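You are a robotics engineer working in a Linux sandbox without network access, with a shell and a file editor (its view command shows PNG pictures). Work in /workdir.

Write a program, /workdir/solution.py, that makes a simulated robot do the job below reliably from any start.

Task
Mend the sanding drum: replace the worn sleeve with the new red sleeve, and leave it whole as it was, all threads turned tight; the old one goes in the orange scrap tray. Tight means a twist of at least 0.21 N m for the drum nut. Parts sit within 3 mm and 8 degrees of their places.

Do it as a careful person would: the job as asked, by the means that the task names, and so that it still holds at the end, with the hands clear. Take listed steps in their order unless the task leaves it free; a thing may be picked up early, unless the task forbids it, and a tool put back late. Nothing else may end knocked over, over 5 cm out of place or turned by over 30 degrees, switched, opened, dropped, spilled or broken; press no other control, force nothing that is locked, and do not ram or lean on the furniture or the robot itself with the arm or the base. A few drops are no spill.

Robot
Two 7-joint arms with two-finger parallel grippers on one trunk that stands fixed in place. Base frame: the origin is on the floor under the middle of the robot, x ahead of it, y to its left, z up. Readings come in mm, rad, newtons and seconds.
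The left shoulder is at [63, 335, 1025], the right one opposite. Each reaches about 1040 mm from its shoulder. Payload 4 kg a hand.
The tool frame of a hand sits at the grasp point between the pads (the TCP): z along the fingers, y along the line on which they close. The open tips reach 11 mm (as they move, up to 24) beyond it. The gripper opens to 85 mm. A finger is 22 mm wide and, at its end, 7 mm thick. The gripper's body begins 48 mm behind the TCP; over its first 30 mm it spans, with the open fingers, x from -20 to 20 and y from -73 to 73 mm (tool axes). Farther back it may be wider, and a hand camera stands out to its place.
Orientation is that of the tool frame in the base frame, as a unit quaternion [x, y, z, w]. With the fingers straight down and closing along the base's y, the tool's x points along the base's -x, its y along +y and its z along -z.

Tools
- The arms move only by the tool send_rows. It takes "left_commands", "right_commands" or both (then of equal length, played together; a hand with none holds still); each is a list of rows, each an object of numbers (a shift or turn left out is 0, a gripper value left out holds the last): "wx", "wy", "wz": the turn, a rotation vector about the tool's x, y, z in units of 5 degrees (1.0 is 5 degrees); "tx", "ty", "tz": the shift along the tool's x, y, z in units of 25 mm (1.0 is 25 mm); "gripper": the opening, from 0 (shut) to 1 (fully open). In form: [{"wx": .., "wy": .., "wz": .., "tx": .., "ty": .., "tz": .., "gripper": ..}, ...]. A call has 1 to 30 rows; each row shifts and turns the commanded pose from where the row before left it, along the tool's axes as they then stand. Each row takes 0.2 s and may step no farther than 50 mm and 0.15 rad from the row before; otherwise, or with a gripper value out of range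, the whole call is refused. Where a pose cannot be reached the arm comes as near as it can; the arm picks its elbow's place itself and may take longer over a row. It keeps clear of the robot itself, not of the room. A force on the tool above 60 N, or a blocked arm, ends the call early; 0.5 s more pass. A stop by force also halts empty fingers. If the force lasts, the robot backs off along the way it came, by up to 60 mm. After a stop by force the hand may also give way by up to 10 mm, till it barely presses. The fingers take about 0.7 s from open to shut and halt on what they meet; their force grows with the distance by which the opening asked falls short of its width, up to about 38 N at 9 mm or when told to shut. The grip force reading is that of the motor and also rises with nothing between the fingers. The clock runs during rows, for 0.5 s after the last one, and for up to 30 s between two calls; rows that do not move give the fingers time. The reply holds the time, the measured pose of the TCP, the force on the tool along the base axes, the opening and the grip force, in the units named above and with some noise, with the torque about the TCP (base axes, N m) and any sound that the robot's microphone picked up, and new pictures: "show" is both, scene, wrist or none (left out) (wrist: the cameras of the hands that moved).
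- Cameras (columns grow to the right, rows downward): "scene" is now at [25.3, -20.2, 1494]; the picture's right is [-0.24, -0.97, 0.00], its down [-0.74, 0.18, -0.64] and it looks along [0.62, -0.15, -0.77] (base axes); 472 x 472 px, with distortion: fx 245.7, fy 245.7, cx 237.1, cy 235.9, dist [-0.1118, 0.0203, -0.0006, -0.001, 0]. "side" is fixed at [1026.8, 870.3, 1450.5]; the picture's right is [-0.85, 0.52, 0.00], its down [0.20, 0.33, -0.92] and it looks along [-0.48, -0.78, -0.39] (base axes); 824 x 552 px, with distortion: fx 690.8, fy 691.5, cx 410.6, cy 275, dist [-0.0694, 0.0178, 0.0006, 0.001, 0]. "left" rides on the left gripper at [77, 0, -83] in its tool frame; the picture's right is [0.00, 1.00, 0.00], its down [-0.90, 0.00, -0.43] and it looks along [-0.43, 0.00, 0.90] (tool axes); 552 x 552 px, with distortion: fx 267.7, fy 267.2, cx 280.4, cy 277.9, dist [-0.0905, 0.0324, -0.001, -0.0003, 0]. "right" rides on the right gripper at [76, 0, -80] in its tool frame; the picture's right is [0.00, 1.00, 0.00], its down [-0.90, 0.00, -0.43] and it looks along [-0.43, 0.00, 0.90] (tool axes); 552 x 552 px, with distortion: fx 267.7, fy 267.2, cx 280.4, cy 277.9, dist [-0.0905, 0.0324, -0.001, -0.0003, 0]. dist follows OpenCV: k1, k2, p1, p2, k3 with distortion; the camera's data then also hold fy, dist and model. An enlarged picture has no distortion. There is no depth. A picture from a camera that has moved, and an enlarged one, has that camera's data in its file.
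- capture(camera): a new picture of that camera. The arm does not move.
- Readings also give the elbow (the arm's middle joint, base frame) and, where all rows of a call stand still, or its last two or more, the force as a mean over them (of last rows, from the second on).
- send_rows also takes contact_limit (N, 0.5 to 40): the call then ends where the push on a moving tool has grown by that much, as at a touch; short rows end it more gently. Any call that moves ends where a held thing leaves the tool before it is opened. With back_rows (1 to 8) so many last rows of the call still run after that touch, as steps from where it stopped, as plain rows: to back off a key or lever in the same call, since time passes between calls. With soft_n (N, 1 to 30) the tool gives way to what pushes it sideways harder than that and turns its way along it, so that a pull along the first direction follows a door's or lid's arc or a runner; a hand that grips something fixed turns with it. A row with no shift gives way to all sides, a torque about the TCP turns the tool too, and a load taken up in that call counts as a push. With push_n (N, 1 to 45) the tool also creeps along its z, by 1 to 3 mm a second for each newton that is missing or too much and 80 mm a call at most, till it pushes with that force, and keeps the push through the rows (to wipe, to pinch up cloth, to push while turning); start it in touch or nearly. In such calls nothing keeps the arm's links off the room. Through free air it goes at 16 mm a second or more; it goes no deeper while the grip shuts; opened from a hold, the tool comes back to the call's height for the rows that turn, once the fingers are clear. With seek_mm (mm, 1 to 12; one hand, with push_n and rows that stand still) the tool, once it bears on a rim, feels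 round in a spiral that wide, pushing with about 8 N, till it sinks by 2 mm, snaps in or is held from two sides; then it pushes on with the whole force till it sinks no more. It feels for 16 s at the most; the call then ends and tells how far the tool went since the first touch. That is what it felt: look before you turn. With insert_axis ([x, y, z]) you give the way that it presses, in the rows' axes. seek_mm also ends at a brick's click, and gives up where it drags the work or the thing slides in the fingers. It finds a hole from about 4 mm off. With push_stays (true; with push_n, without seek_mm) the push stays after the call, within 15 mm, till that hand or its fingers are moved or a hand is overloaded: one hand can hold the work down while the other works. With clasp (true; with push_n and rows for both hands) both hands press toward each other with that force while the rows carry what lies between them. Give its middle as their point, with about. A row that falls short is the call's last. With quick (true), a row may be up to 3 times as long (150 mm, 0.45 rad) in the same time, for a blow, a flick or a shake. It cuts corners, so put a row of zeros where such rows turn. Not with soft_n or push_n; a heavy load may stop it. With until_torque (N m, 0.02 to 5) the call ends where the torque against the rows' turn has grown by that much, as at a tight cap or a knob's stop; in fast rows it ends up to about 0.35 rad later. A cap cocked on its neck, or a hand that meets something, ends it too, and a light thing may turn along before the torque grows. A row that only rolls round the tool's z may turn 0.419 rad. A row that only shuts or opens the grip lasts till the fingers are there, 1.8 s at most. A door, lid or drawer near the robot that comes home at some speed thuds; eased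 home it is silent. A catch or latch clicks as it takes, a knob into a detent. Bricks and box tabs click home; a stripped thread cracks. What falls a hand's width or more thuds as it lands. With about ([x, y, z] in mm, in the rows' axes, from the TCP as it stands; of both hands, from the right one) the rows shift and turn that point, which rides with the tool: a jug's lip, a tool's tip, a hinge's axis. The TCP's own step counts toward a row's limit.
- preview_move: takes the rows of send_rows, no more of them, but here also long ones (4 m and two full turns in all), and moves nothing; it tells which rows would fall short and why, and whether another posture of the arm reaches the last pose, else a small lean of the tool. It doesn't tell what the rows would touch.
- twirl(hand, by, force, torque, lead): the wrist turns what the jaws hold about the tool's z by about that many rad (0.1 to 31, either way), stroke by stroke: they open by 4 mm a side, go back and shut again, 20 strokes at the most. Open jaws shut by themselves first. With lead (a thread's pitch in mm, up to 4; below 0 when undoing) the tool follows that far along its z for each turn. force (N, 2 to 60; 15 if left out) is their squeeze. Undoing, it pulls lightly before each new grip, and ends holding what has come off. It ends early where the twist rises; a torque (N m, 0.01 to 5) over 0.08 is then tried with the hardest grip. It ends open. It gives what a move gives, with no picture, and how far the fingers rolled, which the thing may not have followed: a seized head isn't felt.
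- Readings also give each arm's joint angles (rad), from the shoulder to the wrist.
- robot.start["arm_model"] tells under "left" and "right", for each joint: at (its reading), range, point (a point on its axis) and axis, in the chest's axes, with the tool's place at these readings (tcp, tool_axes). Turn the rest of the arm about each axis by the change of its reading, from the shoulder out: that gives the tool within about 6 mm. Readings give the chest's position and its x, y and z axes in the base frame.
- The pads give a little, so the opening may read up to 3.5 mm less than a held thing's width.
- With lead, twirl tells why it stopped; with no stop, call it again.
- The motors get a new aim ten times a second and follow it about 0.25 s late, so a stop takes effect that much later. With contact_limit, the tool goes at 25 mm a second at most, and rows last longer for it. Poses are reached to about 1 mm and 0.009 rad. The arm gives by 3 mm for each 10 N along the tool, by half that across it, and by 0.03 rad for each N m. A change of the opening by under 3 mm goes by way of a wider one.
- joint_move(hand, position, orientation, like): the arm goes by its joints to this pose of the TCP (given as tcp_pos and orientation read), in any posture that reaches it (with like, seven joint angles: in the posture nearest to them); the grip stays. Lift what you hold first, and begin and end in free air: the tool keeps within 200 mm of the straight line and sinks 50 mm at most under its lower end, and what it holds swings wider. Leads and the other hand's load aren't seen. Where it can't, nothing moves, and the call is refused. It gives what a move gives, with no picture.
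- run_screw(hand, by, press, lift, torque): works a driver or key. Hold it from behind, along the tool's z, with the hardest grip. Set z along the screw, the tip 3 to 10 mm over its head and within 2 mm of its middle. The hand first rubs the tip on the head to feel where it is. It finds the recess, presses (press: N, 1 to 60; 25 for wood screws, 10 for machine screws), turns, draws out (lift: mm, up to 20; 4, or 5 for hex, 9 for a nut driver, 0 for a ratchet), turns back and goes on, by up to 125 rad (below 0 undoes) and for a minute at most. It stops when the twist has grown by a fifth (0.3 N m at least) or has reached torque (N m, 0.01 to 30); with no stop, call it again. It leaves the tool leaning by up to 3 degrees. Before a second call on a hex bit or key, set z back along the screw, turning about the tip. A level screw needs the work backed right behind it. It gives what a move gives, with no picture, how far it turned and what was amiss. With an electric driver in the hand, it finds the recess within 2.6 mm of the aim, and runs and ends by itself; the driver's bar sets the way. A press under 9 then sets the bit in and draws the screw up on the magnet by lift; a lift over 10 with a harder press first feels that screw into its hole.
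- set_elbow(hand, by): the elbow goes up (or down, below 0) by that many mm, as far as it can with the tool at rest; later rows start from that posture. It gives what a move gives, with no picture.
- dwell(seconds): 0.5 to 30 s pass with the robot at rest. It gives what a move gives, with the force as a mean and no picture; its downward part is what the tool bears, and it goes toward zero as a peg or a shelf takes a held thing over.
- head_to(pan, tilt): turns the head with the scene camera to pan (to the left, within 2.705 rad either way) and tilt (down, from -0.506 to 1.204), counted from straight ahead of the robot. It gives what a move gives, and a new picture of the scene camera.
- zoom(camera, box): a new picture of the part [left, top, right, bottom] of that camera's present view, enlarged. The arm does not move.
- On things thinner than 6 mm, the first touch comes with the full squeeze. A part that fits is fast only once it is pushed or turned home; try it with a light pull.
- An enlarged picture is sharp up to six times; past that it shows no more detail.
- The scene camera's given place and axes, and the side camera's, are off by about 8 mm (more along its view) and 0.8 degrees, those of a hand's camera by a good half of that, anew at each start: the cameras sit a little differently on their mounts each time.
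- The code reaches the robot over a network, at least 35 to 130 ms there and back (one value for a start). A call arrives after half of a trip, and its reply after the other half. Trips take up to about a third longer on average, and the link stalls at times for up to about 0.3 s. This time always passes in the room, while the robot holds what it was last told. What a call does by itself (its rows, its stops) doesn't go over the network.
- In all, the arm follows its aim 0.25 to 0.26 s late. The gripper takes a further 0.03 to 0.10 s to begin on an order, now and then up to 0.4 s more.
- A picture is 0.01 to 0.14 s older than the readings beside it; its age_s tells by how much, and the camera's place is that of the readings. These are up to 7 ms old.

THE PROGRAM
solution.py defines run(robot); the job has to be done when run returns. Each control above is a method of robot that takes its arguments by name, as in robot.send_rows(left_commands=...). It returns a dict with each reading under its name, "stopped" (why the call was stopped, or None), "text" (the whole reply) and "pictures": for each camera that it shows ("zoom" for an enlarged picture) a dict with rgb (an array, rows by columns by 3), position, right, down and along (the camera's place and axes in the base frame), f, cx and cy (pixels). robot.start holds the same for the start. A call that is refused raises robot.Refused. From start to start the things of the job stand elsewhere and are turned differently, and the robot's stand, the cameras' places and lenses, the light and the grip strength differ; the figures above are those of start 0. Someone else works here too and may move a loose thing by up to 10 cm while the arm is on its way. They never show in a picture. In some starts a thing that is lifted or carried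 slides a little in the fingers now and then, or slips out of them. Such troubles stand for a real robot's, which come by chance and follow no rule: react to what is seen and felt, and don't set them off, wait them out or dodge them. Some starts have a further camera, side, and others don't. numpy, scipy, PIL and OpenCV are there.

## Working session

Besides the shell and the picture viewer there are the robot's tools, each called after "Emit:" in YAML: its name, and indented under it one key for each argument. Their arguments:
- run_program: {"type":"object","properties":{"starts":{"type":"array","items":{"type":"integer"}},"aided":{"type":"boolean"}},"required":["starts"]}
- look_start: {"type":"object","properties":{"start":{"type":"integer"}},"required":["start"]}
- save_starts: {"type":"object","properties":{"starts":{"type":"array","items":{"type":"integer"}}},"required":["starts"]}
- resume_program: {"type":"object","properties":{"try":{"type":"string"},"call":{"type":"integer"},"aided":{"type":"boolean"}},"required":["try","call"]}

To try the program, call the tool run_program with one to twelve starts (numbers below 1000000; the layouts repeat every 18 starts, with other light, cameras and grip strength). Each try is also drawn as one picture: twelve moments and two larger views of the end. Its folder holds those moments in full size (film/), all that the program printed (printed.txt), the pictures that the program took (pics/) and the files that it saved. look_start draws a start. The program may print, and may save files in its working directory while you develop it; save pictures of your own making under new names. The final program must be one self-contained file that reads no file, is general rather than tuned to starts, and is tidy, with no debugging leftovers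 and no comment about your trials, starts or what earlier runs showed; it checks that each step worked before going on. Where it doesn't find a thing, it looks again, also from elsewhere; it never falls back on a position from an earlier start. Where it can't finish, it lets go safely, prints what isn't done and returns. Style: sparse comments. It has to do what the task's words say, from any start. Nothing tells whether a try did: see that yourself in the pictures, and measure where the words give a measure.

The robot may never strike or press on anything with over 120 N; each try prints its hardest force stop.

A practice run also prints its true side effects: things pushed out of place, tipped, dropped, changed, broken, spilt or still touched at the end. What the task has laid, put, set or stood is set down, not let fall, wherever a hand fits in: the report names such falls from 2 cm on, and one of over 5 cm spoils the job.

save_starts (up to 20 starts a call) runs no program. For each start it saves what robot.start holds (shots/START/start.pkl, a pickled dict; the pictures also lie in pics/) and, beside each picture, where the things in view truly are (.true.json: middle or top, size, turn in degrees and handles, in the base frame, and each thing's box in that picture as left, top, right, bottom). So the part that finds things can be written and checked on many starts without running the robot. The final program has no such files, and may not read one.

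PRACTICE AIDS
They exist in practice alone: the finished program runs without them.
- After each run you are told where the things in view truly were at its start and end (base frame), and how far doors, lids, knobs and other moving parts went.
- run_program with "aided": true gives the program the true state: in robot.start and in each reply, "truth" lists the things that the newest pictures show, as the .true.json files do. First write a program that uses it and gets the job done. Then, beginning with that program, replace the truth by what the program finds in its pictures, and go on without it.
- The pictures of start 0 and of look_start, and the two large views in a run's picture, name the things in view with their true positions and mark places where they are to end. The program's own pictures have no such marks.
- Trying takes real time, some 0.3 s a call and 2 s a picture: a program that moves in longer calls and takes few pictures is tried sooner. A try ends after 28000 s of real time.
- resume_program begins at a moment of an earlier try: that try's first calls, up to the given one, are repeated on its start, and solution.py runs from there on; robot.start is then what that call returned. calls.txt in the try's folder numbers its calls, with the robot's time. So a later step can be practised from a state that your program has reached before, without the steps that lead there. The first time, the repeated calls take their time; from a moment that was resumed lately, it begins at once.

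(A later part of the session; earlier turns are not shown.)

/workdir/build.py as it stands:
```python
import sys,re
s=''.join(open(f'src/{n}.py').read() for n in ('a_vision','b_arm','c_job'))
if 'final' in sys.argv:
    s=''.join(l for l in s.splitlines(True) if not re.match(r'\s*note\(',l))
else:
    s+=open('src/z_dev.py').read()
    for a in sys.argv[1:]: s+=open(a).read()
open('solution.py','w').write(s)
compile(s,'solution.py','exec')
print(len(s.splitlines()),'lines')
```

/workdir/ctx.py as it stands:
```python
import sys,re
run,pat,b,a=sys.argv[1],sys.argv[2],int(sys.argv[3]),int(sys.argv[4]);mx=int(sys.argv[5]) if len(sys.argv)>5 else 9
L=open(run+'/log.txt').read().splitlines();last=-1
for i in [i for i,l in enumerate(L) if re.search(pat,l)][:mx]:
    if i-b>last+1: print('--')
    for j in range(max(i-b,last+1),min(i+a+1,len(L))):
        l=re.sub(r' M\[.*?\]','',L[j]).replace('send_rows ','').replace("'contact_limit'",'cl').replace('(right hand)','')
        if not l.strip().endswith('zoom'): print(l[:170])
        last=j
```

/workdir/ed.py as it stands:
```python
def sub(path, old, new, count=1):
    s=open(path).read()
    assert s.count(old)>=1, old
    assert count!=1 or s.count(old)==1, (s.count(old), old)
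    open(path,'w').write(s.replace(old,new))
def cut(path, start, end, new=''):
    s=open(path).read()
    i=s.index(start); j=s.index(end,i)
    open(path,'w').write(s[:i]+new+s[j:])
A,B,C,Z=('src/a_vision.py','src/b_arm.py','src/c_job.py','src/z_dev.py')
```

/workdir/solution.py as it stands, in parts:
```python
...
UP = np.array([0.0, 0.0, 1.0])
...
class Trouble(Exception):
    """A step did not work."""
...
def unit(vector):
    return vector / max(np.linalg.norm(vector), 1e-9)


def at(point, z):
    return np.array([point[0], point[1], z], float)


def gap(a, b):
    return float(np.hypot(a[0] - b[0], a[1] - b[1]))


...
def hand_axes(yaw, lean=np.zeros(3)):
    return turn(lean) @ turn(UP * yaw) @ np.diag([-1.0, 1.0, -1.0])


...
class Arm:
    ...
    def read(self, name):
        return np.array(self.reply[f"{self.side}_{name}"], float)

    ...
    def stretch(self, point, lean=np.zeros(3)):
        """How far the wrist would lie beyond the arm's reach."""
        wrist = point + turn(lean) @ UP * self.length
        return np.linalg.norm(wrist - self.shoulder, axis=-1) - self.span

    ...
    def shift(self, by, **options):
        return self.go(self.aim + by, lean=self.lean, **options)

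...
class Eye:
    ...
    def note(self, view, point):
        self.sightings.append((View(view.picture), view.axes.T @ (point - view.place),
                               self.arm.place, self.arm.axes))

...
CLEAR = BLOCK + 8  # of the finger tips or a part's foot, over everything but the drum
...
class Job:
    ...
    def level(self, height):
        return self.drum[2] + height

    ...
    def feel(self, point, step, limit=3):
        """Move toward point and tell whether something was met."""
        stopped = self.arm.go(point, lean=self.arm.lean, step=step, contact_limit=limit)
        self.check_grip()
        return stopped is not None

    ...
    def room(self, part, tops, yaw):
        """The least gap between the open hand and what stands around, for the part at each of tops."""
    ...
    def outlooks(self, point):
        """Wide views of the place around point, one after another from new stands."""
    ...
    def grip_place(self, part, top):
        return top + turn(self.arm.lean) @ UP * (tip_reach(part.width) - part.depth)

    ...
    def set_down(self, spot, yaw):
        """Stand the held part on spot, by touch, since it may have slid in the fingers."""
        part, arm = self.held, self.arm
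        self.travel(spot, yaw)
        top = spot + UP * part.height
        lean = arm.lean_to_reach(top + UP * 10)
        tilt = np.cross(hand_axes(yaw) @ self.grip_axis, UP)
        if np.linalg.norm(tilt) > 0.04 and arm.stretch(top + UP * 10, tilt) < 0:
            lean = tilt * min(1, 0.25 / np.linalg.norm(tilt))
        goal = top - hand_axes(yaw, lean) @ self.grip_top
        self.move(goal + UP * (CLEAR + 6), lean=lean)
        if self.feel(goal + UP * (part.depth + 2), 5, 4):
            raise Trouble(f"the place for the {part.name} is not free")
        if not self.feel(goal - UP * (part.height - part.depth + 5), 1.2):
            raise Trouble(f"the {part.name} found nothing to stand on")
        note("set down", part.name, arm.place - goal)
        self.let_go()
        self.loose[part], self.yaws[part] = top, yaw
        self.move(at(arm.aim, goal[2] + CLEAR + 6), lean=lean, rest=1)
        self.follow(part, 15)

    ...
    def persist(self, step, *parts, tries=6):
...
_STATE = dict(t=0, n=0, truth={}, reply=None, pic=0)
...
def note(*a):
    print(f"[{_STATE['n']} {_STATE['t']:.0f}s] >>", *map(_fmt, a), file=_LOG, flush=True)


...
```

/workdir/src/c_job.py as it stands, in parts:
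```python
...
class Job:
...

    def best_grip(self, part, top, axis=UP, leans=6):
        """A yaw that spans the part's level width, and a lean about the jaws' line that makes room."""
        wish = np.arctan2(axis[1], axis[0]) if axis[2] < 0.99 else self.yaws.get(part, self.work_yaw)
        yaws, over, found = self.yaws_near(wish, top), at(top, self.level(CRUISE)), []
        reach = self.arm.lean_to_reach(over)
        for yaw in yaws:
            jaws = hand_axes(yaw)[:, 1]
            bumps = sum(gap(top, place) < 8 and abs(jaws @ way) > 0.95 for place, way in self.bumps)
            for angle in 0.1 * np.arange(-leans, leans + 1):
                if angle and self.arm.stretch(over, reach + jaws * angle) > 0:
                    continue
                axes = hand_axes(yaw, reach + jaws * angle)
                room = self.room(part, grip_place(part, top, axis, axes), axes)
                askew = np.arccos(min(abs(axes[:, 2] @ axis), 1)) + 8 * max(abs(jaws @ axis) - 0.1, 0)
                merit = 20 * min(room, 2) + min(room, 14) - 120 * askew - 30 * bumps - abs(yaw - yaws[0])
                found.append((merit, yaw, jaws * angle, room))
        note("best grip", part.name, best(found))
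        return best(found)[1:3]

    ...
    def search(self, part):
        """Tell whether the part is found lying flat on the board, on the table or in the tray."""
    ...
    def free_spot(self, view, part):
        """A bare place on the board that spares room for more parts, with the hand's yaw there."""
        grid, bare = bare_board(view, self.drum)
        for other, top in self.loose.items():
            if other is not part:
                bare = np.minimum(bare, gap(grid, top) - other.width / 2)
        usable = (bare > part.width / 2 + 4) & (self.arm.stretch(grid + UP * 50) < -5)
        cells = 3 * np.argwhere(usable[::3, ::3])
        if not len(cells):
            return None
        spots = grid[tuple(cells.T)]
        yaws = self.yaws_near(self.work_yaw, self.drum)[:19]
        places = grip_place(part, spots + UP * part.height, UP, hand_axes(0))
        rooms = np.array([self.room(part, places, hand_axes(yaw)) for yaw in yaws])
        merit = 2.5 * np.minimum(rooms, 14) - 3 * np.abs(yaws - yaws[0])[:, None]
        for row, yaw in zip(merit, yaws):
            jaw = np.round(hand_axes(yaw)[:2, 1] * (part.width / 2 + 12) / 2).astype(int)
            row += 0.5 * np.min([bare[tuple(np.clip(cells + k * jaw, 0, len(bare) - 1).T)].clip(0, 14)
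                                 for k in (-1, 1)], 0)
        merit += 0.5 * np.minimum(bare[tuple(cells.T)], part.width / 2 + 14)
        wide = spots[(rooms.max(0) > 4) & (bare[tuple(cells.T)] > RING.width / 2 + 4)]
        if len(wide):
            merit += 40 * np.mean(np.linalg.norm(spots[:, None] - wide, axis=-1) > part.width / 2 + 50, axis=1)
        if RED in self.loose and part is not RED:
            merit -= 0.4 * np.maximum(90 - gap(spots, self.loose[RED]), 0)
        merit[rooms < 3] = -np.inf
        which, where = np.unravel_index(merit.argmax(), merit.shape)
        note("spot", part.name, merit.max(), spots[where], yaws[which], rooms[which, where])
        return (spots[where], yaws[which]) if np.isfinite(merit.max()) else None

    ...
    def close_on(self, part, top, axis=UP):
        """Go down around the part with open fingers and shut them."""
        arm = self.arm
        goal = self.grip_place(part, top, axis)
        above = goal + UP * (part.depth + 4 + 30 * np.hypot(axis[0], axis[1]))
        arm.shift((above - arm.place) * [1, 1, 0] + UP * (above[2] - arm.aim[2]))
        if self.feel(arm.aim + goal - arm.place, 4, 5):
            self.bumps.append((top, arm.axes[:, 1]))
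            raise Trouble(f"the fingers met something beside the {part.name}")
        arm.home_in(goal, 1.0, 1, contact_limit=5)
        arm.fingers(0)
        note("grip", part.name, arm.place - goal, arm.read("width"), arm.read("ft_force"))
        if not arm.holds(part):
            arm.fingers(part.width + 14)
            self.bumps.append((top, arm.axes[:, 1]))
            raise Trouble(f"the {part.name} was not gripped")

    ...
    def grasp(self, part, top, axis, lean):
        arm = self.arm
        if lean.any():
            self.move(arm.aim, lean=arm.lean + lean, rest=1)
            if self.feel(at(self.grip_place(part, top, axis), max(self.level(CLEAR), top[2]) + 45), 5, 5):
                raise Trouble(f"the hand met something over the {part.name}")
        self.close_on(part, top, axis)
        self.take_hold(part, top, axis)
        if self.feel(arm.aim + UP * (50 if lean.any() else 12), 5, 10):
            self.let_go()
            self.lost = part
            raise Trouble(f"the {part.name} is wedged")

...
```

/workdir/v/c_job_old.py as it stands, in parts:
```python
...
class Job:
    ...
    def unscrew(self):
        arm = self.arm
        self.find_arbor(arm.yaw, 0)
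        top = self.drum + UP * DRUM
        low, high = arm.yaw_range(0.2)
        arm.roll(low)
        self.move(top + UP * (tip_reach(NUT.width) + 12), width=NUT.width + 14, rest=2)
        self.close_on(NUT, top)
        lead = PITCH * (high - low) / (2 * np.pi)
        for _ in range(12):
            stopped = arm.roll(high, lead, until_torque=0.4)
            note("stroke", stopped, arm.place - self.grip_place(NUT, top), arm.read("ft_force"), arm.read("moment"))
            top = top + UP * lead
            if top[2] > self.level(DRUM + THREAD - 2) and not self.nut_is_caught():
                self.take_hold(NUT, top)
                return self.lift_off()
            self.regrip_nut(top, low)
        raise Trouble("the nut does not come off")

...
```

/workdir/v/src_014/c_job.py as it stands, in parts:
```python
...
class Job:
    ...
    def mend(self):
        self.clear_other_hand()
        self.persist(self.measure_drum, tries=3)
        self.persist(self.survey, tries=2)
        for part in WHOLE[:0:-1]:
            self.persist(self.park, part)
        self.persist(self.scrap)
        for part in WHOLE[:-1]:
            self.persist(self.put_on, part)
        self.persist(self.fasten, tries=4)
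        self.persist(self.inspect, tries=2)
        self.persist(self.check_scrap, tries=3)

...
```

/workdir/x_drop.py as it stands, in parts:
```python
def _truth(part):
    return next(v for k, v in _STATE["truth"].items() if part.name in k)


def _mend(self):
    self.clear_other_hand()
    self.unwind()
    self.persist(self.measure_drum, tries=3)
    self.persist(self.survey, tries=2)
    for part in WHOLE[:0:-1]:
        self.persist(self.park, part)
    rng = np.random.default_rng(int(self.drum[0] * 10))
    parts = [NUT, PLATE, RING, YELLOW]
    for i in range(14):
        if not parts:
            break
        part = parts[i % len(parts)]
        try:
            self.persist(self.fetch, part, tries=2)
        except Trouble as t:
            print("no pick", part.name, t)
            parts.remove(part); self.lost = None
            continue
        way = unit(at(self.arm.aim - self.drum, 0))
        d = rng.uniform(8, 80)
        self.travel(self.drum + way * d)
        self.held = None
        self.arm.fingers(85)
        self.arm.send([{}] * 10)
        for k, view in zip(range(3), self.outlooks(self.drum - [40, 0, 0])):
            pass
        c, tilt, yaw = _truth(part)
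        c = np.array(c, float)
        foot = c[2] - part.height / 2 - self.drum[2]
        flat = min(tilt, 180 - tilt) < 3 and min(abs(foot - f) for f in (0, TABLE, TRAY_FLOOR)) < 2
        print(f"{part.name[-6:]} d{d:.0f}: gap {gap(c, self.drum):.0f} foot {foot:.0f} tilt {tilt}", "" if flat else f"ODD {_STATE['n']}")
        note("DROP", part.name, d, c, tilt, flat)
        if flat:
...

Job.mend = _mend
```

```bash
cd /workdir && python - <<'E'
from ed import *
sub(C,'''        above = goal + UP * (part.depth + 4 + 30 * np.hypot(axis[0], axis[1]))
        arm.shift((above - arm.place) * [1, 1, 0] + UP * (above[2] - arm.aim[2]))
        if self.feel(arm.aim + goal - arm.place, 4, 5):
''','''        above = goal + UP * (part.depth + 4 + 30 * np.hypot(axis[0], axis[1]))
        if any(self.feel(arm.aim + point - arm.place, 5, 5) for point in (above, goal)):
''')
sub(C,'''            if self.feel(at(self.grip_place(part, top, axis), max(self.level(CLEAR), top[2]) + 45), 5, 5):
                raise Trouble(f"the hand met something over the {part.name}")
''','')
sub(C,'''        tilt = np.cross(hand_axes(yaw) @ self.grip_axis, UP)
        if np.linalg.norm(tilt) > 0.04 and arm.stretch(top + UP * 10, tilt) < 0:
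            lean = tilt * min(1, 0.25 / np.linalg.norm(tilt))
''','''        if arm.stretch(top + UP * 10, self.righting(yaw)) < 0:
            lean = self.righting(yaw)
''')
sub(C,'''    def best_grip(self''','''    def righting(self, yaw):
        """A small lean that brings the held part nearer to level."""
        tilt = np.cross(hand_axes(yaw) @ self.grip_axis, UP) if self.held else np.zeros(3)
        return unit(tilt) * min(np.linalg.norm(tilt), 0.25) * (np.linalg.norm(tilt) > 0.04)

    def best_grip(self''')
sub(C,'''self.room(part, places, hand_axes(yaw)) for yaw in yaws])''','''self.room(part, places, hand_axes(yaw, self.righting(yaw))) for yaw in yaws])''')
s=open('x_drop.py').read()
i=s.index("        for k, view in zip(range(3)"); j=s.index("Job.mend")
s=s[:i]+'''        next(self.outlooks(self.drum - [40, 0, 0]))
        c, tilt, yaw = _truth(part)
        c = np.array(c, float)
        foot = c[2] - part.height / 2 - self.drum[2]
        note("DROP", part.name, d, c, tilt)
        n = _STATE["n"]
        self.lost = part
        try:
            self.persist(lambda: None, tries=3)
            result = "ok"
        except Trouble as t:
            result = f"FAIL {t}"; parts.remove(part); self.lost = None
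            if self.held: break
        print(f"[{n}-{_STATE['n']}] {part.name[-6:]}: gap {gap(c, self.drum):.0f} foot {foot:.0f} tilt {tilt}", result)


'''+s[j:]
s=s.replace("range(14)","range(12)").replace("d = rng.uniform(8, 80)","d = rng.uniform(5, 25) if i % 5 == 4 else rng.uniform(40, 80)").replace("tries=2)\n        except","tries=4)\n        except")
open('x_drop.py','w').write(s)
E
python build.py x_drop.py; tail -45 solution.py
```

```text
1523 lines
    return next(v for k, v in _STATE["truth"].items() if part.name in k)


def _mend(self):
    self.clear_other_hand()
    self.unwind()
    self.persist(self.measure_drum, tries=3)
    self.persist(self.survey, tries=2)
    for part in WHOLE[:0:-1]:
        self.persist(self.park, part)
    rng = np.random.default_rng(int(self.drum[0] * 10))
    parts = [NUT, PLATE, RING, YELLOW]
    for i in range(12):
        if not parts:
            break
        part = parts[i % len(parts)]
        try:
            self.persist(self.fetch, part, tries=4)
        except Trouble as t:
            print("no pick", part.name, t)
            parts.remove(part); self.lost = None
            continue
        way = unit(at(self.arm.aim - self.drum, 0))
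        d = rng.uniform(5, 25) if i % 5 == 4 else rng.uniform(40, 80)
        self.travel(self.drum + way * d)
        self.held = None
        self.arm.fingers(85)
        self.arm.send([{}] * 10)
        next(self.outlooks(self.drum - [40, 0, 0]))
        c, tilt, yaw = _truth(part)
        c = np.array(c, float)
        foot = c[2] - part.height / 2 - self.drum[2]
        note("DROP", part.name, d, c, tilt)
        n = _STATE["n"]
        self.lost = part
        try:
            self.persist(lambda: None, tries=3)
            result = "ok"
        except Trouble as t:
            result = f"FAIL {t}"; parts.remove(part); self.lost = None
            if self.held: break
        print(f"[{n}-{_STATE['n']}] {part.name[-6:]}: gap {gap(c, self.drum):.0f} foot {foot:.0f} tilt {tilt}", result)


Job.mend = _mend
```

Emit:
run_program:
  starts: [7,11,14,16]
  aided: true

```text
start 7: the program ran to its end; ended at 1536 s after 804 calls; force stops 0; side effects: sd arbor was pushed out of place; sd fine is still touched; picture: runs/024_start7/film.png
truly, at the start (base frame, mm): new red sleeve middle [468.0, 125.0, 823.0], turned -15.0 degrees; blue parting ring middle [455.0, 30.0, 879.0], turned 90.0 degrees; yellow sleeve middle [455.0, 30.0, 896.0], turned 90.0 degrees; pressure plate middle [455.0, 30.0, 913.0], turned 90.0 degrees; drum nut middle [455.0, 30.0, 924.0], turned 90.0 degrees; worn sleeve middle [455.0, 30.0, 862.0], turned 90.0 degrees; scrap top [455.0, -105.0, 814.0], turned 90.0 degrees; drum arbor middle [455.0, 30.0, 870.0], turned 90.0 degrees; orange scrap tray middle [455.0, -105.0, 824.0], turned 90.0 degrees; drum repair board middle [425.0, 30.0, 819.0], turned 90.0 degrees; hilt button middle [651.0, -15.0, 839.0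], slid to -0.0 (shut 0.0, open 2.0); prop hilt middle [653.0, -66.0, 818.0], turned 93.0 degrees
truly, at the end (base frame, mm): new red sleeve middle [473.0, 126.0, 823.0], turned -15.0 degrees; blue parting ring middle [441.0, 100.0, 879.0], turned 113.0 degrees; yellow sleeve middle [121.0, 5.0, 153.0], turned -35.0 degrees; pressure plate middle [388.0, 1.0, 814.0], turned 19.0 degrees; drum nut middle [417.0, -53.0, 817.0], turned 177.0 degrees; worn sleeve middle [442.0, 100.0, 862.0], turned 92.0 degrees; scrap top [457.0, -120.0, 814.0], turned 95.0 degrees; drum arbor middle [442.0, 100.0, 870.0], turned 90.0 degrees; drum repair board middle [426.0, 29.0, 819.0], turned 90.0 degrees; orange scrap tray middle [457.0, -120.0, 824.0], turned 95.0 degrees; hilt button middle [651.0, -15.0, 839.0], slid to -0.0 (shut 0.0, open 2.0); prop hilt middle [653.0, -66.0, 818.0], turned 93.0 degrees; paste wax tin lid middle [760.0, -40.0, 830.0], turned 90.0 degrees; paste wax tin middle [760.0, -40.0, 816.0], turned 90.0 degrees; wooden mallet middle [840.0, 160.0, 829.0], turned 176.0 degrees
truly, parts that move: hilt button slides from 0 (shut) to 2 (open) mm: -0 at the start, -0 to -0 on the way, -0 at the end
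Trying again: the fingers met something beside the drum nut.
Trying again: the fingers met something beside the drum nut.
[165-227] um nut: gap 89 foot 0 tilt 180 FAIL the fingers met something beside the drum nut
[243-316] g ring: gap 78 foot 17 tilt 42 ok
[332-350] sleeve: gap 99 foot 0 tilt 180 ok
[365-383]  plate: gap 75 foot 0 tilt 0 ok
[397-400] g ring: gap 9 foot 87 tilt 48 ok
Trying again: the yellow sleeve was not found.
Trying again: the yellow sleeve was not found.
[417-509] sleeve: gap 335 foot -670 tilt 180 FAIL the yellow sleeve was not found
[523-541]  plate: gap 72 foot 0 tilt 0 ok
[555-573] g ring: gap 83 foot 0 tilt 0 ok
[588-606]  plate: gap 74 foot 0 tilt 0 ok
Trying again: the fingers met something beside the parting ring.
Trying again: the parting ring is wedged.
[653-660] g ring: gap 9 foot 88 tilt 47 ok
[674-692]  plate: gap 73 foot 0 tilt 0 ok
Trying again: the parting ring was not found.
Trying again: the parting ring was not found.
[706-803] g ring: gap 72 foot 65 tilt 0 FAIL the parting ring was not found
Not done: the worn sleeve is not in the tray; the drum is not seen whole with the red sleeve; the nut is not tightened.
calls 804 time 1536.1

start 11: the program ran to its end; ended at 1955 s after 1053 calls; force stops 0; side effects: sd arbor was pushed out of place; sd nut was dropped, not set down; picture: runs/024_start11/film.png
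truly, at the start (base frame, mm): new red sleeve middle [360.0, 128.0, 823.0], turned -23.0 degrees; blue parting ring middle [405.0, -20.0, 879.0], turned 90.0 degrees; yellow sleeve middle [405.0, -20.0, 896.0], turned 90.0 degrees; pressure plate middle [405.0, -20.0, 913.0], turned 90.0 degrees; drum nut middle [405.0, -20.0, 924.0], turned 90.0 degrees; worn sleeve middle [405.0, -20.0, 862.0], turned 90.0 degrees; scrap top [405.0, -155.0, 814.0], turned 90.0 degrees; drum arbor middle [405.0, -20.0, 870.0], turned 90.0 degrees; drum repair board middle [375.0, -20.0, 819.0], turned 90.0 degrees; orange scrap tray middle [405.0, -155.0, 824.0], turned 90.0 degrees; hilt button middle [601.0, -65.0, 839.0], slid to -0.0 (shut 0.0, open 2.0); wooden mallet middle [790.0, 110.0, 829.0], turned 176.0 degrees; prop hilt middle [603.0, -116.0, 818.0], turned 93.0 degrees; paste wax tin lid middle [710.0, -90.0, 830.0], turned 90.0 degrees
truly, at the end (base frame, mm): new red sleeve middle [360.0, 127.0, 823.0], turned -23.0 degrees; blue parting ring middle [473.0, 2.0, 879.0], turned 1.0 degrees; yellow sleeve middle [388.0, -21.0, 853.0], turned 82.0 degrees; pressure plate middle [413.0, -62.0, 836.0], turned -177.0 degrees; drum nut middle [352.0, -72.0, 817.0], turned -6.0 degrees; worn sleeve middle [474.0, 2.0, 862.0], turned 92.0 degrees; scrap top [407.0, -164.0, 814.0], turned 94.0 degrees; drum arbor middle [474.0, 2.0, 870.0], turned 90.0 degrees; drum repair board middle [375.0, -21.0, 819.0], turned 90.0 degrees; orange scrap tray middle [407.0, -164.0, 824.0], turned 94.0 degrees; hilt button middle [601.0, -65.0, 839.0], slid to -0.0 (shut 0.0, open 2.0); prop hilt middle [603.0, -116.0, 818.0], turned 93.0 degrees; paste wax tin lid middle [710.0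, -90.0, 830.0], turned 90.0 degrees; paste wax tin middle [710.0, -90.0, 816.0], turned 90.0 degrees
truly, parts that move: hilt button slides from 0 (shut) to 2 (open) mm: -0 at the start, -0 to -0 on the way, -0 at the end
[169-208] um nut: gap 74 foot 8 tilt 0 ok
Trying again: the pressure plate was not found.
Trying again: the pressure plate was not found.
[223-473]  plate: gap 42 foot 22 tilt 104 FAIL the pressure plate was not found
[487-505] sleeve: gap 118 foot 0 tilt 180 ok
Trying again: the drum nut is not where it was.
[542-576] um nut: gap 61 foot 4 tilt 17 ok
[591-598] g ring: gap 9 foot 88 tilt 47 ok
[612-629] sleeve: gap 69 foot 0 tilt 180 ok
[644-661] um nut: gap 55 foot 0 tilt 0 ok
Trying again: the parting ring was not found.
Trying again: the parting ring was not found.
[675-768] g ring: gap 71 foot 65 tilt 0 FAIL the parting ring was not found
[781-859] um nut: gap 52 foot 8 tilt 90 ok
Trying again: the yellow sleeve was not found.
Trying again: the yellow sleeve was not found.
[875-971] sleeve: gap 18 foot 30 tilt 180 FAIL the yellow sleeve was not found
[986-1000] um nut: gap 137 foot 0 tilt 0 ok
Trying again: the drum nut is not where it was.
[1035-1052] um nut: gap 75 foot 0 tilt 0 ok
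Not done: the worn sleeve is not in the tray; the drum is not seen whole with the red sleeve; the nut is not tightened.
calls 1053 time 1955.4

start 14: the program ran to its end; ended at 1512 s after 872 calls; force stops 0; side effects: sd fine on the floor; picture: runs/024_start14/film.png
truly, at the start (base frame, mm): new red sleeve middle [397.0, 116.0, 823.0], turned 94.0 degrees; blue parting ring middle [455.0, 30.0, 879.0], turned 90.0 degrees; yellow sleeve middle [455.0, 30.0, 896.0], turned 90.0 degrees; pressure plate middle [455.0, 30.0, 913.0], turned 90.0 degrees; drum nut middle [455.0, 30.0, 924.0], turned 90.0 degrees; worn sleeve middle [455.0, 30.0, 862.0], turned 90.0 degrees; scrap top [455.0, -105.0, 814.0], turned 90.0 degrees; drum arbor middle [455.0, 30.0, 870.0], turned 90.0 degrees; orange scrap tray middle [455.0, -105.0, 824.0], turned 90.0 degrees; drum repair board middle [425.0, 30.0, 819.0], turned 90.0 degrees; hilt button middle [651.0, -15.0, 839.0], slid to -0.0 (shut 0.0, open 2.0); prop hilt middle [653.0, -66.0, 818.0], turned 93.0 degrees
truly, at the end (base frame, mm): new red sleeve middle [397.0, 116.0, 823.0], turned 95.0 degrees; blue parting ring middle [423.0, 93.0, 829.0], turned 27.0 degrees; yellow sleeve middle [1947.0, -2049.0, 26.0], turned -47.0 degrees; pressure plate middle [397.0, -25.0, 822.0], turned 105.0 degrees; drum nut middle [424.0, -43.0, 817.0], turned 179.0 degrees; worn sleeve middle [455.0, 30.0, 862.0], turned 95.0 degrees; scrap top [458.0, -124.0, 814.0], turned 96.0 degrees; drum arbor middle [455.0, 30.0, 870.0], turned 95.0 degrees; drum repair board middle [425.0, 30.0, 819.0], turned 90.0 degrees; orange scrap tray middle [458.0, -124.0, 824.0], turned 96.0 degrees; hilt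 button middle [651.0, -15.0, 839.0], slid to -0.0 (shut 0.0, open 2.0); prop hilt middle [653.0, -66.0, 818.0], turned 93.0 degrees; paste wax tin lid middle [760.0, -40.0, 830.0], turned 90.0 degrees; paste wax tin middle [760.0, -40.0, 816.0], turned 90.0 degrees; wooden mallet middle [840.0, 160.0, 829.0], turned 176.0 degrees
truly, parts that move: hilt button slides from 0 (shut) to 2 (open) mm: -0 at the start, -0 to -0 on the way, -0 at the end
[160-178] um nut: gap 75 foot 0 tilt 180 ok
[192-272]  plate: gap 84 foot 0 tilt 180 ok
[287-335] g ring: gap 70 foot 28 tilt 4 ok
Trying again: the yellow sleeve is not where it was.
[369-387] sleeve: gap 130 foot 0 tilt 180 ok
Trying again: the fingers met something beside the drum nut.
Trying again: the fingers met something beside the drum nut.
Trying again: the fingers met something beside the drum nut.
no pick drum nut the fingers met something beside the drum nut
[422-440] sleeve: gap 77 foot 0 tilt 180 ok
[454-472]  plate: gap 73 foot 14 tilt 171 ok
Trying again: the parting ring is not where it was.
Trying again: the parting ring is not where it was.
Trying again: the parting ring is not where it was.
no pick parting ring the parting ring is not where it was
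Trying again: the pressure plate is not where it was.
Trying again: the pressure plate is not where it was.
Trying again: the pressure plate is not where it was.
no pick pressure plate the pressure plate is not where it was
[689-754] sleeve: gap 11 foot 87 tilt 144 ok
Trying again: the yellow sleeve was not found.
Trying again: the yellow sleeve was not found.
[769-871] sleeve: gap 1982 foot -797 tilt 90 FAIL the yellow sleeve was not found
Not done: the worn sleeve is not in the tray; the drum is not seen whole with the red sleeve; the nut is not tightened.
calls 872 time 1512.2

start 16: the program ran to its end; ended at 1290 s after 679 calls; force stops 0; side effects: sd fine on the floor; picture: runs/024_start16/film.png
truly, at the start (base frame, mm): new red sleeve middle [447.0, -13.0, 823.0], turned -38.0 degrees; blue parting ring middle [513.0, -81.0, 879.0], turned 135.0 degrees; yellow sleeve middle [513.0, -81.0, 896.0], turned 135.0 degrees; pressure plate middle [513.0, -81.0, 913.0], turned 135.0 degrees; drum nut middle [513.0, -81.0, 924.0], turned 135.0 degrees; worn sleeve middle [513.0, -81.0, 862.0], turned 135.0 degrees; scrap top [608.0, -177.0, 814.0], turned 135.0 degrees; drum arbor middle [513.0, -81.0, 870.0], turned 135.0 degrees; drum repair board middle [491.0, -103.0, 819.0], turned 135.0 degrees; hilt button middle [683.0, 25.0, 839.0], slid to -0.0 (shut 0.0, open 2.0); wooden mallet middle [693.0, 283.0, 829.0], turned -139.0 degrees; prop hilt middle [721.0, -9.0, 818.0], turned 138.0 degrees; orange scrap tray middle [608.0, -177.0, 824.0], turned 135.0 degrees; paste wax tin lid middle [778.0, 85.0, 830.0], turned 135.0 degrees; paste wax tin middle [778.0, 85.0, 816.0], turned 135.0 degrees
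truly, at the end (base frame, mm): new red sleeve middle [446.0, -13.0, 823.0], turned -38.0 degrees; blue parting ring middle [501.0, -35.0, 837.0], turned -134.0 degrees; yellow sleeve middle [37.0, -349.0, 13.0], turned 40.0 degrees; pressure plate middle [505.0, -158.0, 814.0], turned 138.0 degrees; drum nut middle [565.0, -251.0, 817.0], turned -154.0 degrees; worn sleeve middle [513.0, -81.0, 862.0], turned 141.0 degrees; scrap top [608.0, -178.0, 814.0], turned 135.0 degrees; orange scrap tray middle [608.0, -178.0, 824.0], turned 135.0 degrees; drum arbor middle [513.0, -82.0, 870.0], turned 141.0 degrees; drum repair board middle [491.0, -103.0, 819.0], turned 135.0 degrees; hilt button middle [683.0, 25.0, 839.0], slid to -0.0 (shut 0.0, open 2.0); prop hilt middle [721.0, -9.0, 818.0], turned 138.0 degrees; wooden mallet middle [693.0, 283.0, 829.0], turned -139.0 degrees
truly, parts that move: hilt button slides from 0 (shut) to 2 (open) mm: -0 at the start, -0 to -0 on the way, -0 at the end
[161-239] um nut: gap 61 foot 8 tilt 90 ok
Trying again: the fingers met something beside the pressure plate.
Trying again: the fingers met something beside the pressure plate.
[254-462]  plate: gap 73 foot 14 tilt 36 FAIL the fingers met something beside the pressure plate
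Trying again: the yellow sleeve was not found.
Trying again: the yellow sleeve was not found.
[478-566] sleeve: gap 546 foot -810 tilt 180 FAIL the yellow sleeve was not found
Trying again: the parting ring was not found.
Trying again: the parting ring was not found.
[580-667] g ring: gap 48 foot 23 tilt 90 FAIL the parting ring was not found
Stopped: the drum nut left the fingers.
Not done: the worn sleeve is not in the tray; the drum is not seen whole with the red sleeve; the nut is not tightened.
calls 679 time 1290.3
```

```bash
cd /workdir && cat > seg.py <<'E'
import sys,re
run,a,b=sys.argv[1],int(sys.argv[2]),int(sys.argv[3]); skip=sys.argv[4] if len(sys.argv)>4 else 'zzzz'
for l in open(f'runs/{run}/log.txt'):
    m=re.match(r'\[(\d+) ',l)
    if m and a<=int(m[1])<=b and ('>>' in l or 'stopped' in l) and not re.search(skip,l):
        l=re.sub(r' M\[.*?\]','',l.rstrip()).replace('send_rows ','').replace("'contact_limit'",'cl').replace('(right hand)','').replace('np.float64','').replace('array','')
        print(re.sub(r' \d+s\]',']',l)[:150])
E
python seg.py 024_start7 165 227 'sight '; echo; python seg.py 024_start7 397 416;echo; python seg.py 024_start7 606 673 'sight '
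```

```text
[165] >> DROP drum nut 63.444 [416. -50. 817.] 180
[183] >> pose drum nut 0.693 [416.   -50.09 815.78] [-0.04 -0.01  1.  ]
[183] >> best grip drum nut (37.462, 0.524, [-0.  0.  0.], 3.158)
[185] 26r {cl: 5} [417.4, -48.5, 859.7] F[0.1, 0.5, 0.0] w43.8 g0.0 q7 2.096 stopped in row 26 : the force on the tool changed by as much as was asked
[185] >> TROUBLE the fingers met something beside the drum nut
[204] >> pose drum nut 0.689 [415.93 -49.99 815.98] [-0.01 -0.02  1.  ]
[204] >> best grip drum nut (10.350, 0.524, [-0.  0.  0.], 3.170)
[206] 26r {cl: 5} [418.6, -48.2, 859.8] F[0.2, -0.4, 1.2] w44.1 g0.2 q7 2.087 stopped in row 26 : the force on the tool changed by as much as was aske
[206] >> TROUBLE the fingers met something beside the drum nut
[225] >> pose drum nut 0.694 [415.85 -49.97 816.32] [-0.02 -0.02  1.  ]
[225] >> best grip drum nut (-21.241, 0.524, [-0.  0.  0.], 3.229)
[227] 26r {cl: 5} [414.7, -52.0, 859.7] F[-0.9, 0.2, 0.7] w44.6 g0.5 q7 2.072 stopped in row 26 : the force on the tool changed by as much as was aske
[227] >> TROUBLE the fingers met something beside the drum nut
[227] >> best grip parting ring (48.600, 0.785, [-0.  0.  0.], 27.093)

[397] >> DROP parting ring 14.640 [450.  22. 901.] 48
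[400] >> sight parting ring 65 [456.7   30.03 882.87] 0.767 3.028
[400] >> found parting ring None
[400] >> best grip yellow sleeve (54.000, 0.524, [-0.  0.  0.], 23.760)
[402] >> sight yellow sleeve 0.000 [347.25  28.18 835.87] 0.999 0.075
[402] >> sight yellow sleeve -11.000 [349.45  29.05 824.87] 0.724 2.006
[402] >> best grip yellow sleeve (54.000, 0.524, [-0.  0.  0.], 25.630)
[404] >> sight yellow sleeve 0.000 [347.41  27.94 835.87] 0.999 0.179
[404] >> sight yellow sleeve -11.000 [351.36  28.4  824.87] 0.723 0.522
[406] >> sight yellow sleeve 0.000 [347.5   28.23 835.87] 0.998 0.081
[406] >> sight yellow sleeve -11.000 [352.49  29.46 824.87] 0.678 0.720
[410] >> grip yellow sleeve [1.1  0.07 0.62] 50.6 [-0.5  0.1  2.5]

[606] >> pose pressure plate 0.709 [386.51   1.55 812.85] [-0.02 -0.03  1.  ]
[606] >> found pressure plate [386.67   1.41 817.87]
[606] >> best grip parting ring (-16.158, -0.262, [-0.13 -0.48 -0.  ], 4.104)
[610] 28r {cl: 5} [412.5, 107.3, 849.5] F[-0.5, 0.6, 1.1] w68.1 g0.1 q7 0.89 stopped in row 28 : the force on the tool changed by as much as was asked
[610] >> TROUBLE the fingers met something beside the parting ring
[610] >> best grip parting ring (-45.640, -0.262, [-0.13 -0.48 -0.  ], 4.622)
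[618] >> grip parting ring [-0.81  0.48  0.28] 53.0 [-1.2 -0.2 -0.6]
[620] >> TROUBLE the parting ring is wedged
[639] >> pose parting ring 0.767 [421.84 107.66 813.06] [-0.03  0.02  1.  ]
[639] >> found parting ring [421.61 107.59 817.87]
[639] >> best grip parting ring (-36.314, -0.524, [-0.2  -0.35 -0.  ], 2.209)
[646] >> grip parting ring [0.18 0.43 1.  ] 53.0 [-0.6  0.5 -0.5]
[653] >> DROP parting ring 17.407 [450.  37. 902.] 47
[660] >> found parting ring None
[660] >> best grip pressure plate (30.542, -0.262, [-0.03 -0.1  -0.  ], 2.804)
[667] >> grip pressure plate [ 0.5  -0.07  0.51] 50.8 [ 0.  -0.8 -0.6]
```

```bash
cd /workdir && python ctx.py runs/024_start7 '^\[(69[3-9]|70[0-4]) ' 0 0 40; python seg.py 024_start7 653 660; python seg.py 024_start11 591 598; python ctx.py runs/024_start11 '^\[(66[5-9]|67[0-2]) ' 0 0 40; python - <<'E'
import re,glob,numpy as np
for name in ('red sleeve 39','parting ring 65','yellow sleeve 73','pressure plate 99'):
    v=[]
    for f in glob.glob('runs/018*/log.txt')+glob.glob('runs/021*/log.txt'):
        v+=[(float(a),float(b)) for a,b in re.findall(r'>> sight '+name+r' \[.*?\] (\S+) (\S+)\n',open(f).read())]
    v=np.array(v); print(name,np.sort(v[:,0]).round(2),np.sort(v[:,1]).round(1))
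E
```

```text
--
[693 1272s] 5r  [451.8, 27.3, 980.8] F[-0.6, -0.7, 0.1] w84.7 g0.2 q7 2.206  
[694 1272s] >> arbor rough [455.37  29.29 929.07] 0.791
[694 1272s] >> arbor [455.35  29.4  929.07] 0.995
[695 1274s] 4r  [453.7, 27.3, 911.5] F[-0.2, -0.2, 0.5] w68.1 g0.1 q7 2.145  
[696 1275s] 2r {cl: 5} [456.1, 29.0, 907.8] F[1.0, -0.5, 0.5] w68.1 g0.0 q7 2.152  
[697 1276s] 3r {cl: 5} [456.9, 28.9, 895.8] F[-0.9, -0.9, 0.6] w68.1 g0.0 q7 2.147  
[698 1277s] 1r {cl: 5} [455.4, 30.1, 895.6] F[-0.3, 0.1, 0.0] w68.1 g0.0 q7 2.142  
[699 1283s] 1r  [454.4, 31.9, 896.8] F[-0.7, 2.9, 1.3] w51.1 g39.9 q7 2.143  
[699 1283s] >> grip parting ring [-0.95  2.5   0.7 ] 51.1 [-0.7  2.9  1.3]
[700 1285s] 9r {cl: 6} [454.1, 28.6, 932.6] F[-0.1, 0.4, -3.0] w51.1 g39.6 q7 2.164  
[701 1286s] 3r  [453.0, 30.4, 979.4] F[-0.1, 0.2, -1.8] w51.1 g39.5 q7 2.208  
[702 1288s] 5r  [440.4, 104.6, 978.7] F[-0.4, 0.9, -2.4] w51.1 g39.6 q7 2.215  
[703 1289s] 1r  [440.6, 104.6, 979.7] F[0.0, -0.1, 0.1] w85.4 g0.1 q7 2.217  
[704 1292s] 10r  [440.5, 104.6, 979.7] F[-0.5, 0.4, -0.1] w85.4 g0.1 q7 2.217  
[653] >> DROP parting ring 17.407 [450.  37. 902.] 47
[656] >> sight parting ring 65 [454.81  28.37 882.87] 0.798 3.207
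[657] >> sight parting ring 98.000 [446.69  25.21 915.87] 0.609 0.452
[660] >> sight parting ring 65 [454.17  27.55 882.87] 0.796 1.006
[660] >> found parting ring None
[660] >> best grip pressure plate (30.542, -0.262, [-0.03 -0.1  -0.  ], 2.804)
[591] >> DROP parting ring 7.836 [407. -11. 902.] 47
[594] >> sight parting ring 65 [404.19 -19.43 882.96] 0.732 1.319
[595] >> sight parting ring 98.000 [393.43 -17.6  915.96] 0.618 0.138
[598] >> sight parting ring 65 [406.68 -21.17 882.96] 0.824 1.414
[598] >> found parting ring None
[598] >> best grip yellow sleeve (54.000, -0.262, [0. 0. 0.], 45.723)
--
[665 1144s] 2r {cl: 5} [405.9, -18.8, 907.8] F[-0.1, -1.3, -0.3] w68.0 g0.0 q7 2.637  
[666 1145s] 3r {cl: 5} [406.0, -19.6, 897.1] F[-0.4, -0.1, -0.3] w68.0 g0.1 q7 2.644  
[667 1146s] 1r {cl: 5} [405.9, -19.7, 895.9] F[0.1, 0.7, 0.3] w68.0 g0.1 q7 2.644  
[668 1151s] 1r  [405.3, -17.8, 896.7] F[-0.1, 4.3, -0.6] w51.4 g41.6 q7 2.646  
[668 1151s] >> grip parting ring [-0.12  1.52  0.52] 51.4 [-0.1  4.3 -0.6]
[669 1154s] 9r {cl: 6} [406.7, -18.9, 932.0] F[0.2, 0.4, -3.6] w51.4 g42.2 q7 2.613  
[670 1155s] 3r  [407.3, -18.7, 977.7] F[1.0, -1.0, -2.3] w51.4 g42.2 q7 2.595  
[671 1156s] 5r  [472.6, 5.0, 977.0] F[0.4, 1.7, -3.2] w51.4 g41.3 q7 2.655  
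[672 1158s] 1r  [472.3, 5.1, 978.2] F[-0.1, 0.0, 0.0] w85.4 g0.0 q7 2.653  ['heard: thud']
red sleeve 39 [0.96 0.97 0.98 0.98 0.98 0.98 0.98 0.99 0.99 1.   1.   1.   1.   1.
 1.   1.   1.   1.  ] [0.  0.  0.1 0.1 0.2 0.2 0.2 0.3 0.3 0.5 0.5 0.7 0.8 0.8 0.9 1.  1.1 2.2]
parting ring 65 [0.65 0.78 0.79 0.82 0.95 0.97 0.98 0.98 0.98 0.98 0.98 0.98 0.99 0.99
 0.99 1.   1.   1.   1.   1.   1.   1.  ] [0.1 0.1 0.1 0.1 0.2 0.2 0.2 0.3 0.3 0.3 0.4 0.5 0.5 0.6 0.6 0.6 0.7 0.8
 1.5 2.8 4.5 7.1]
yellow sleeve 73 [0.44 0.45 0.45 0.45 0.46 0.47 0.47 0.47 0.47 0.47 0.48 0.48 0.49 0.5
 0.5  0.57 0.58 0.58 0.59 0.59 0.83 0.87 0.88 0.89 0.92 0.94 0.96 0.97
 0.99 0.99 0.99 0.99 0.99 0.99 0.99 0.99 0.99 1.   1.   1.   1.  ] [0.  0.  0.  0.  0.  0.1 0.1 0.1 0.1 0.1 0.2 0.2 0.2 0.2 0.2 0.3 0.3 0.3
 0.3 0.3 0.3 0.4 0.4 0.4 0.4 0.4 0.4 0.5 0.6 0.7 0.7 0.9 1.3 1.4 1.5 1.6
 1.7 1.9 2.5 2.5 2.8]
pressure plate 99 [0.64 0.64 0.89 0.95 0.95 0.96 0.96 0.96 0.96 0.96 0.96 0.96 0.96 0.96
 0.96 0.96 0.97 0.97 0.97] [0.1 0.2 0.2 0.3 0.3 0.3 0.6 0.7 0.7 0.8 0.8 0.8 0.8 0.9 0.9 0.9 1.  1.1
 1.3]
```

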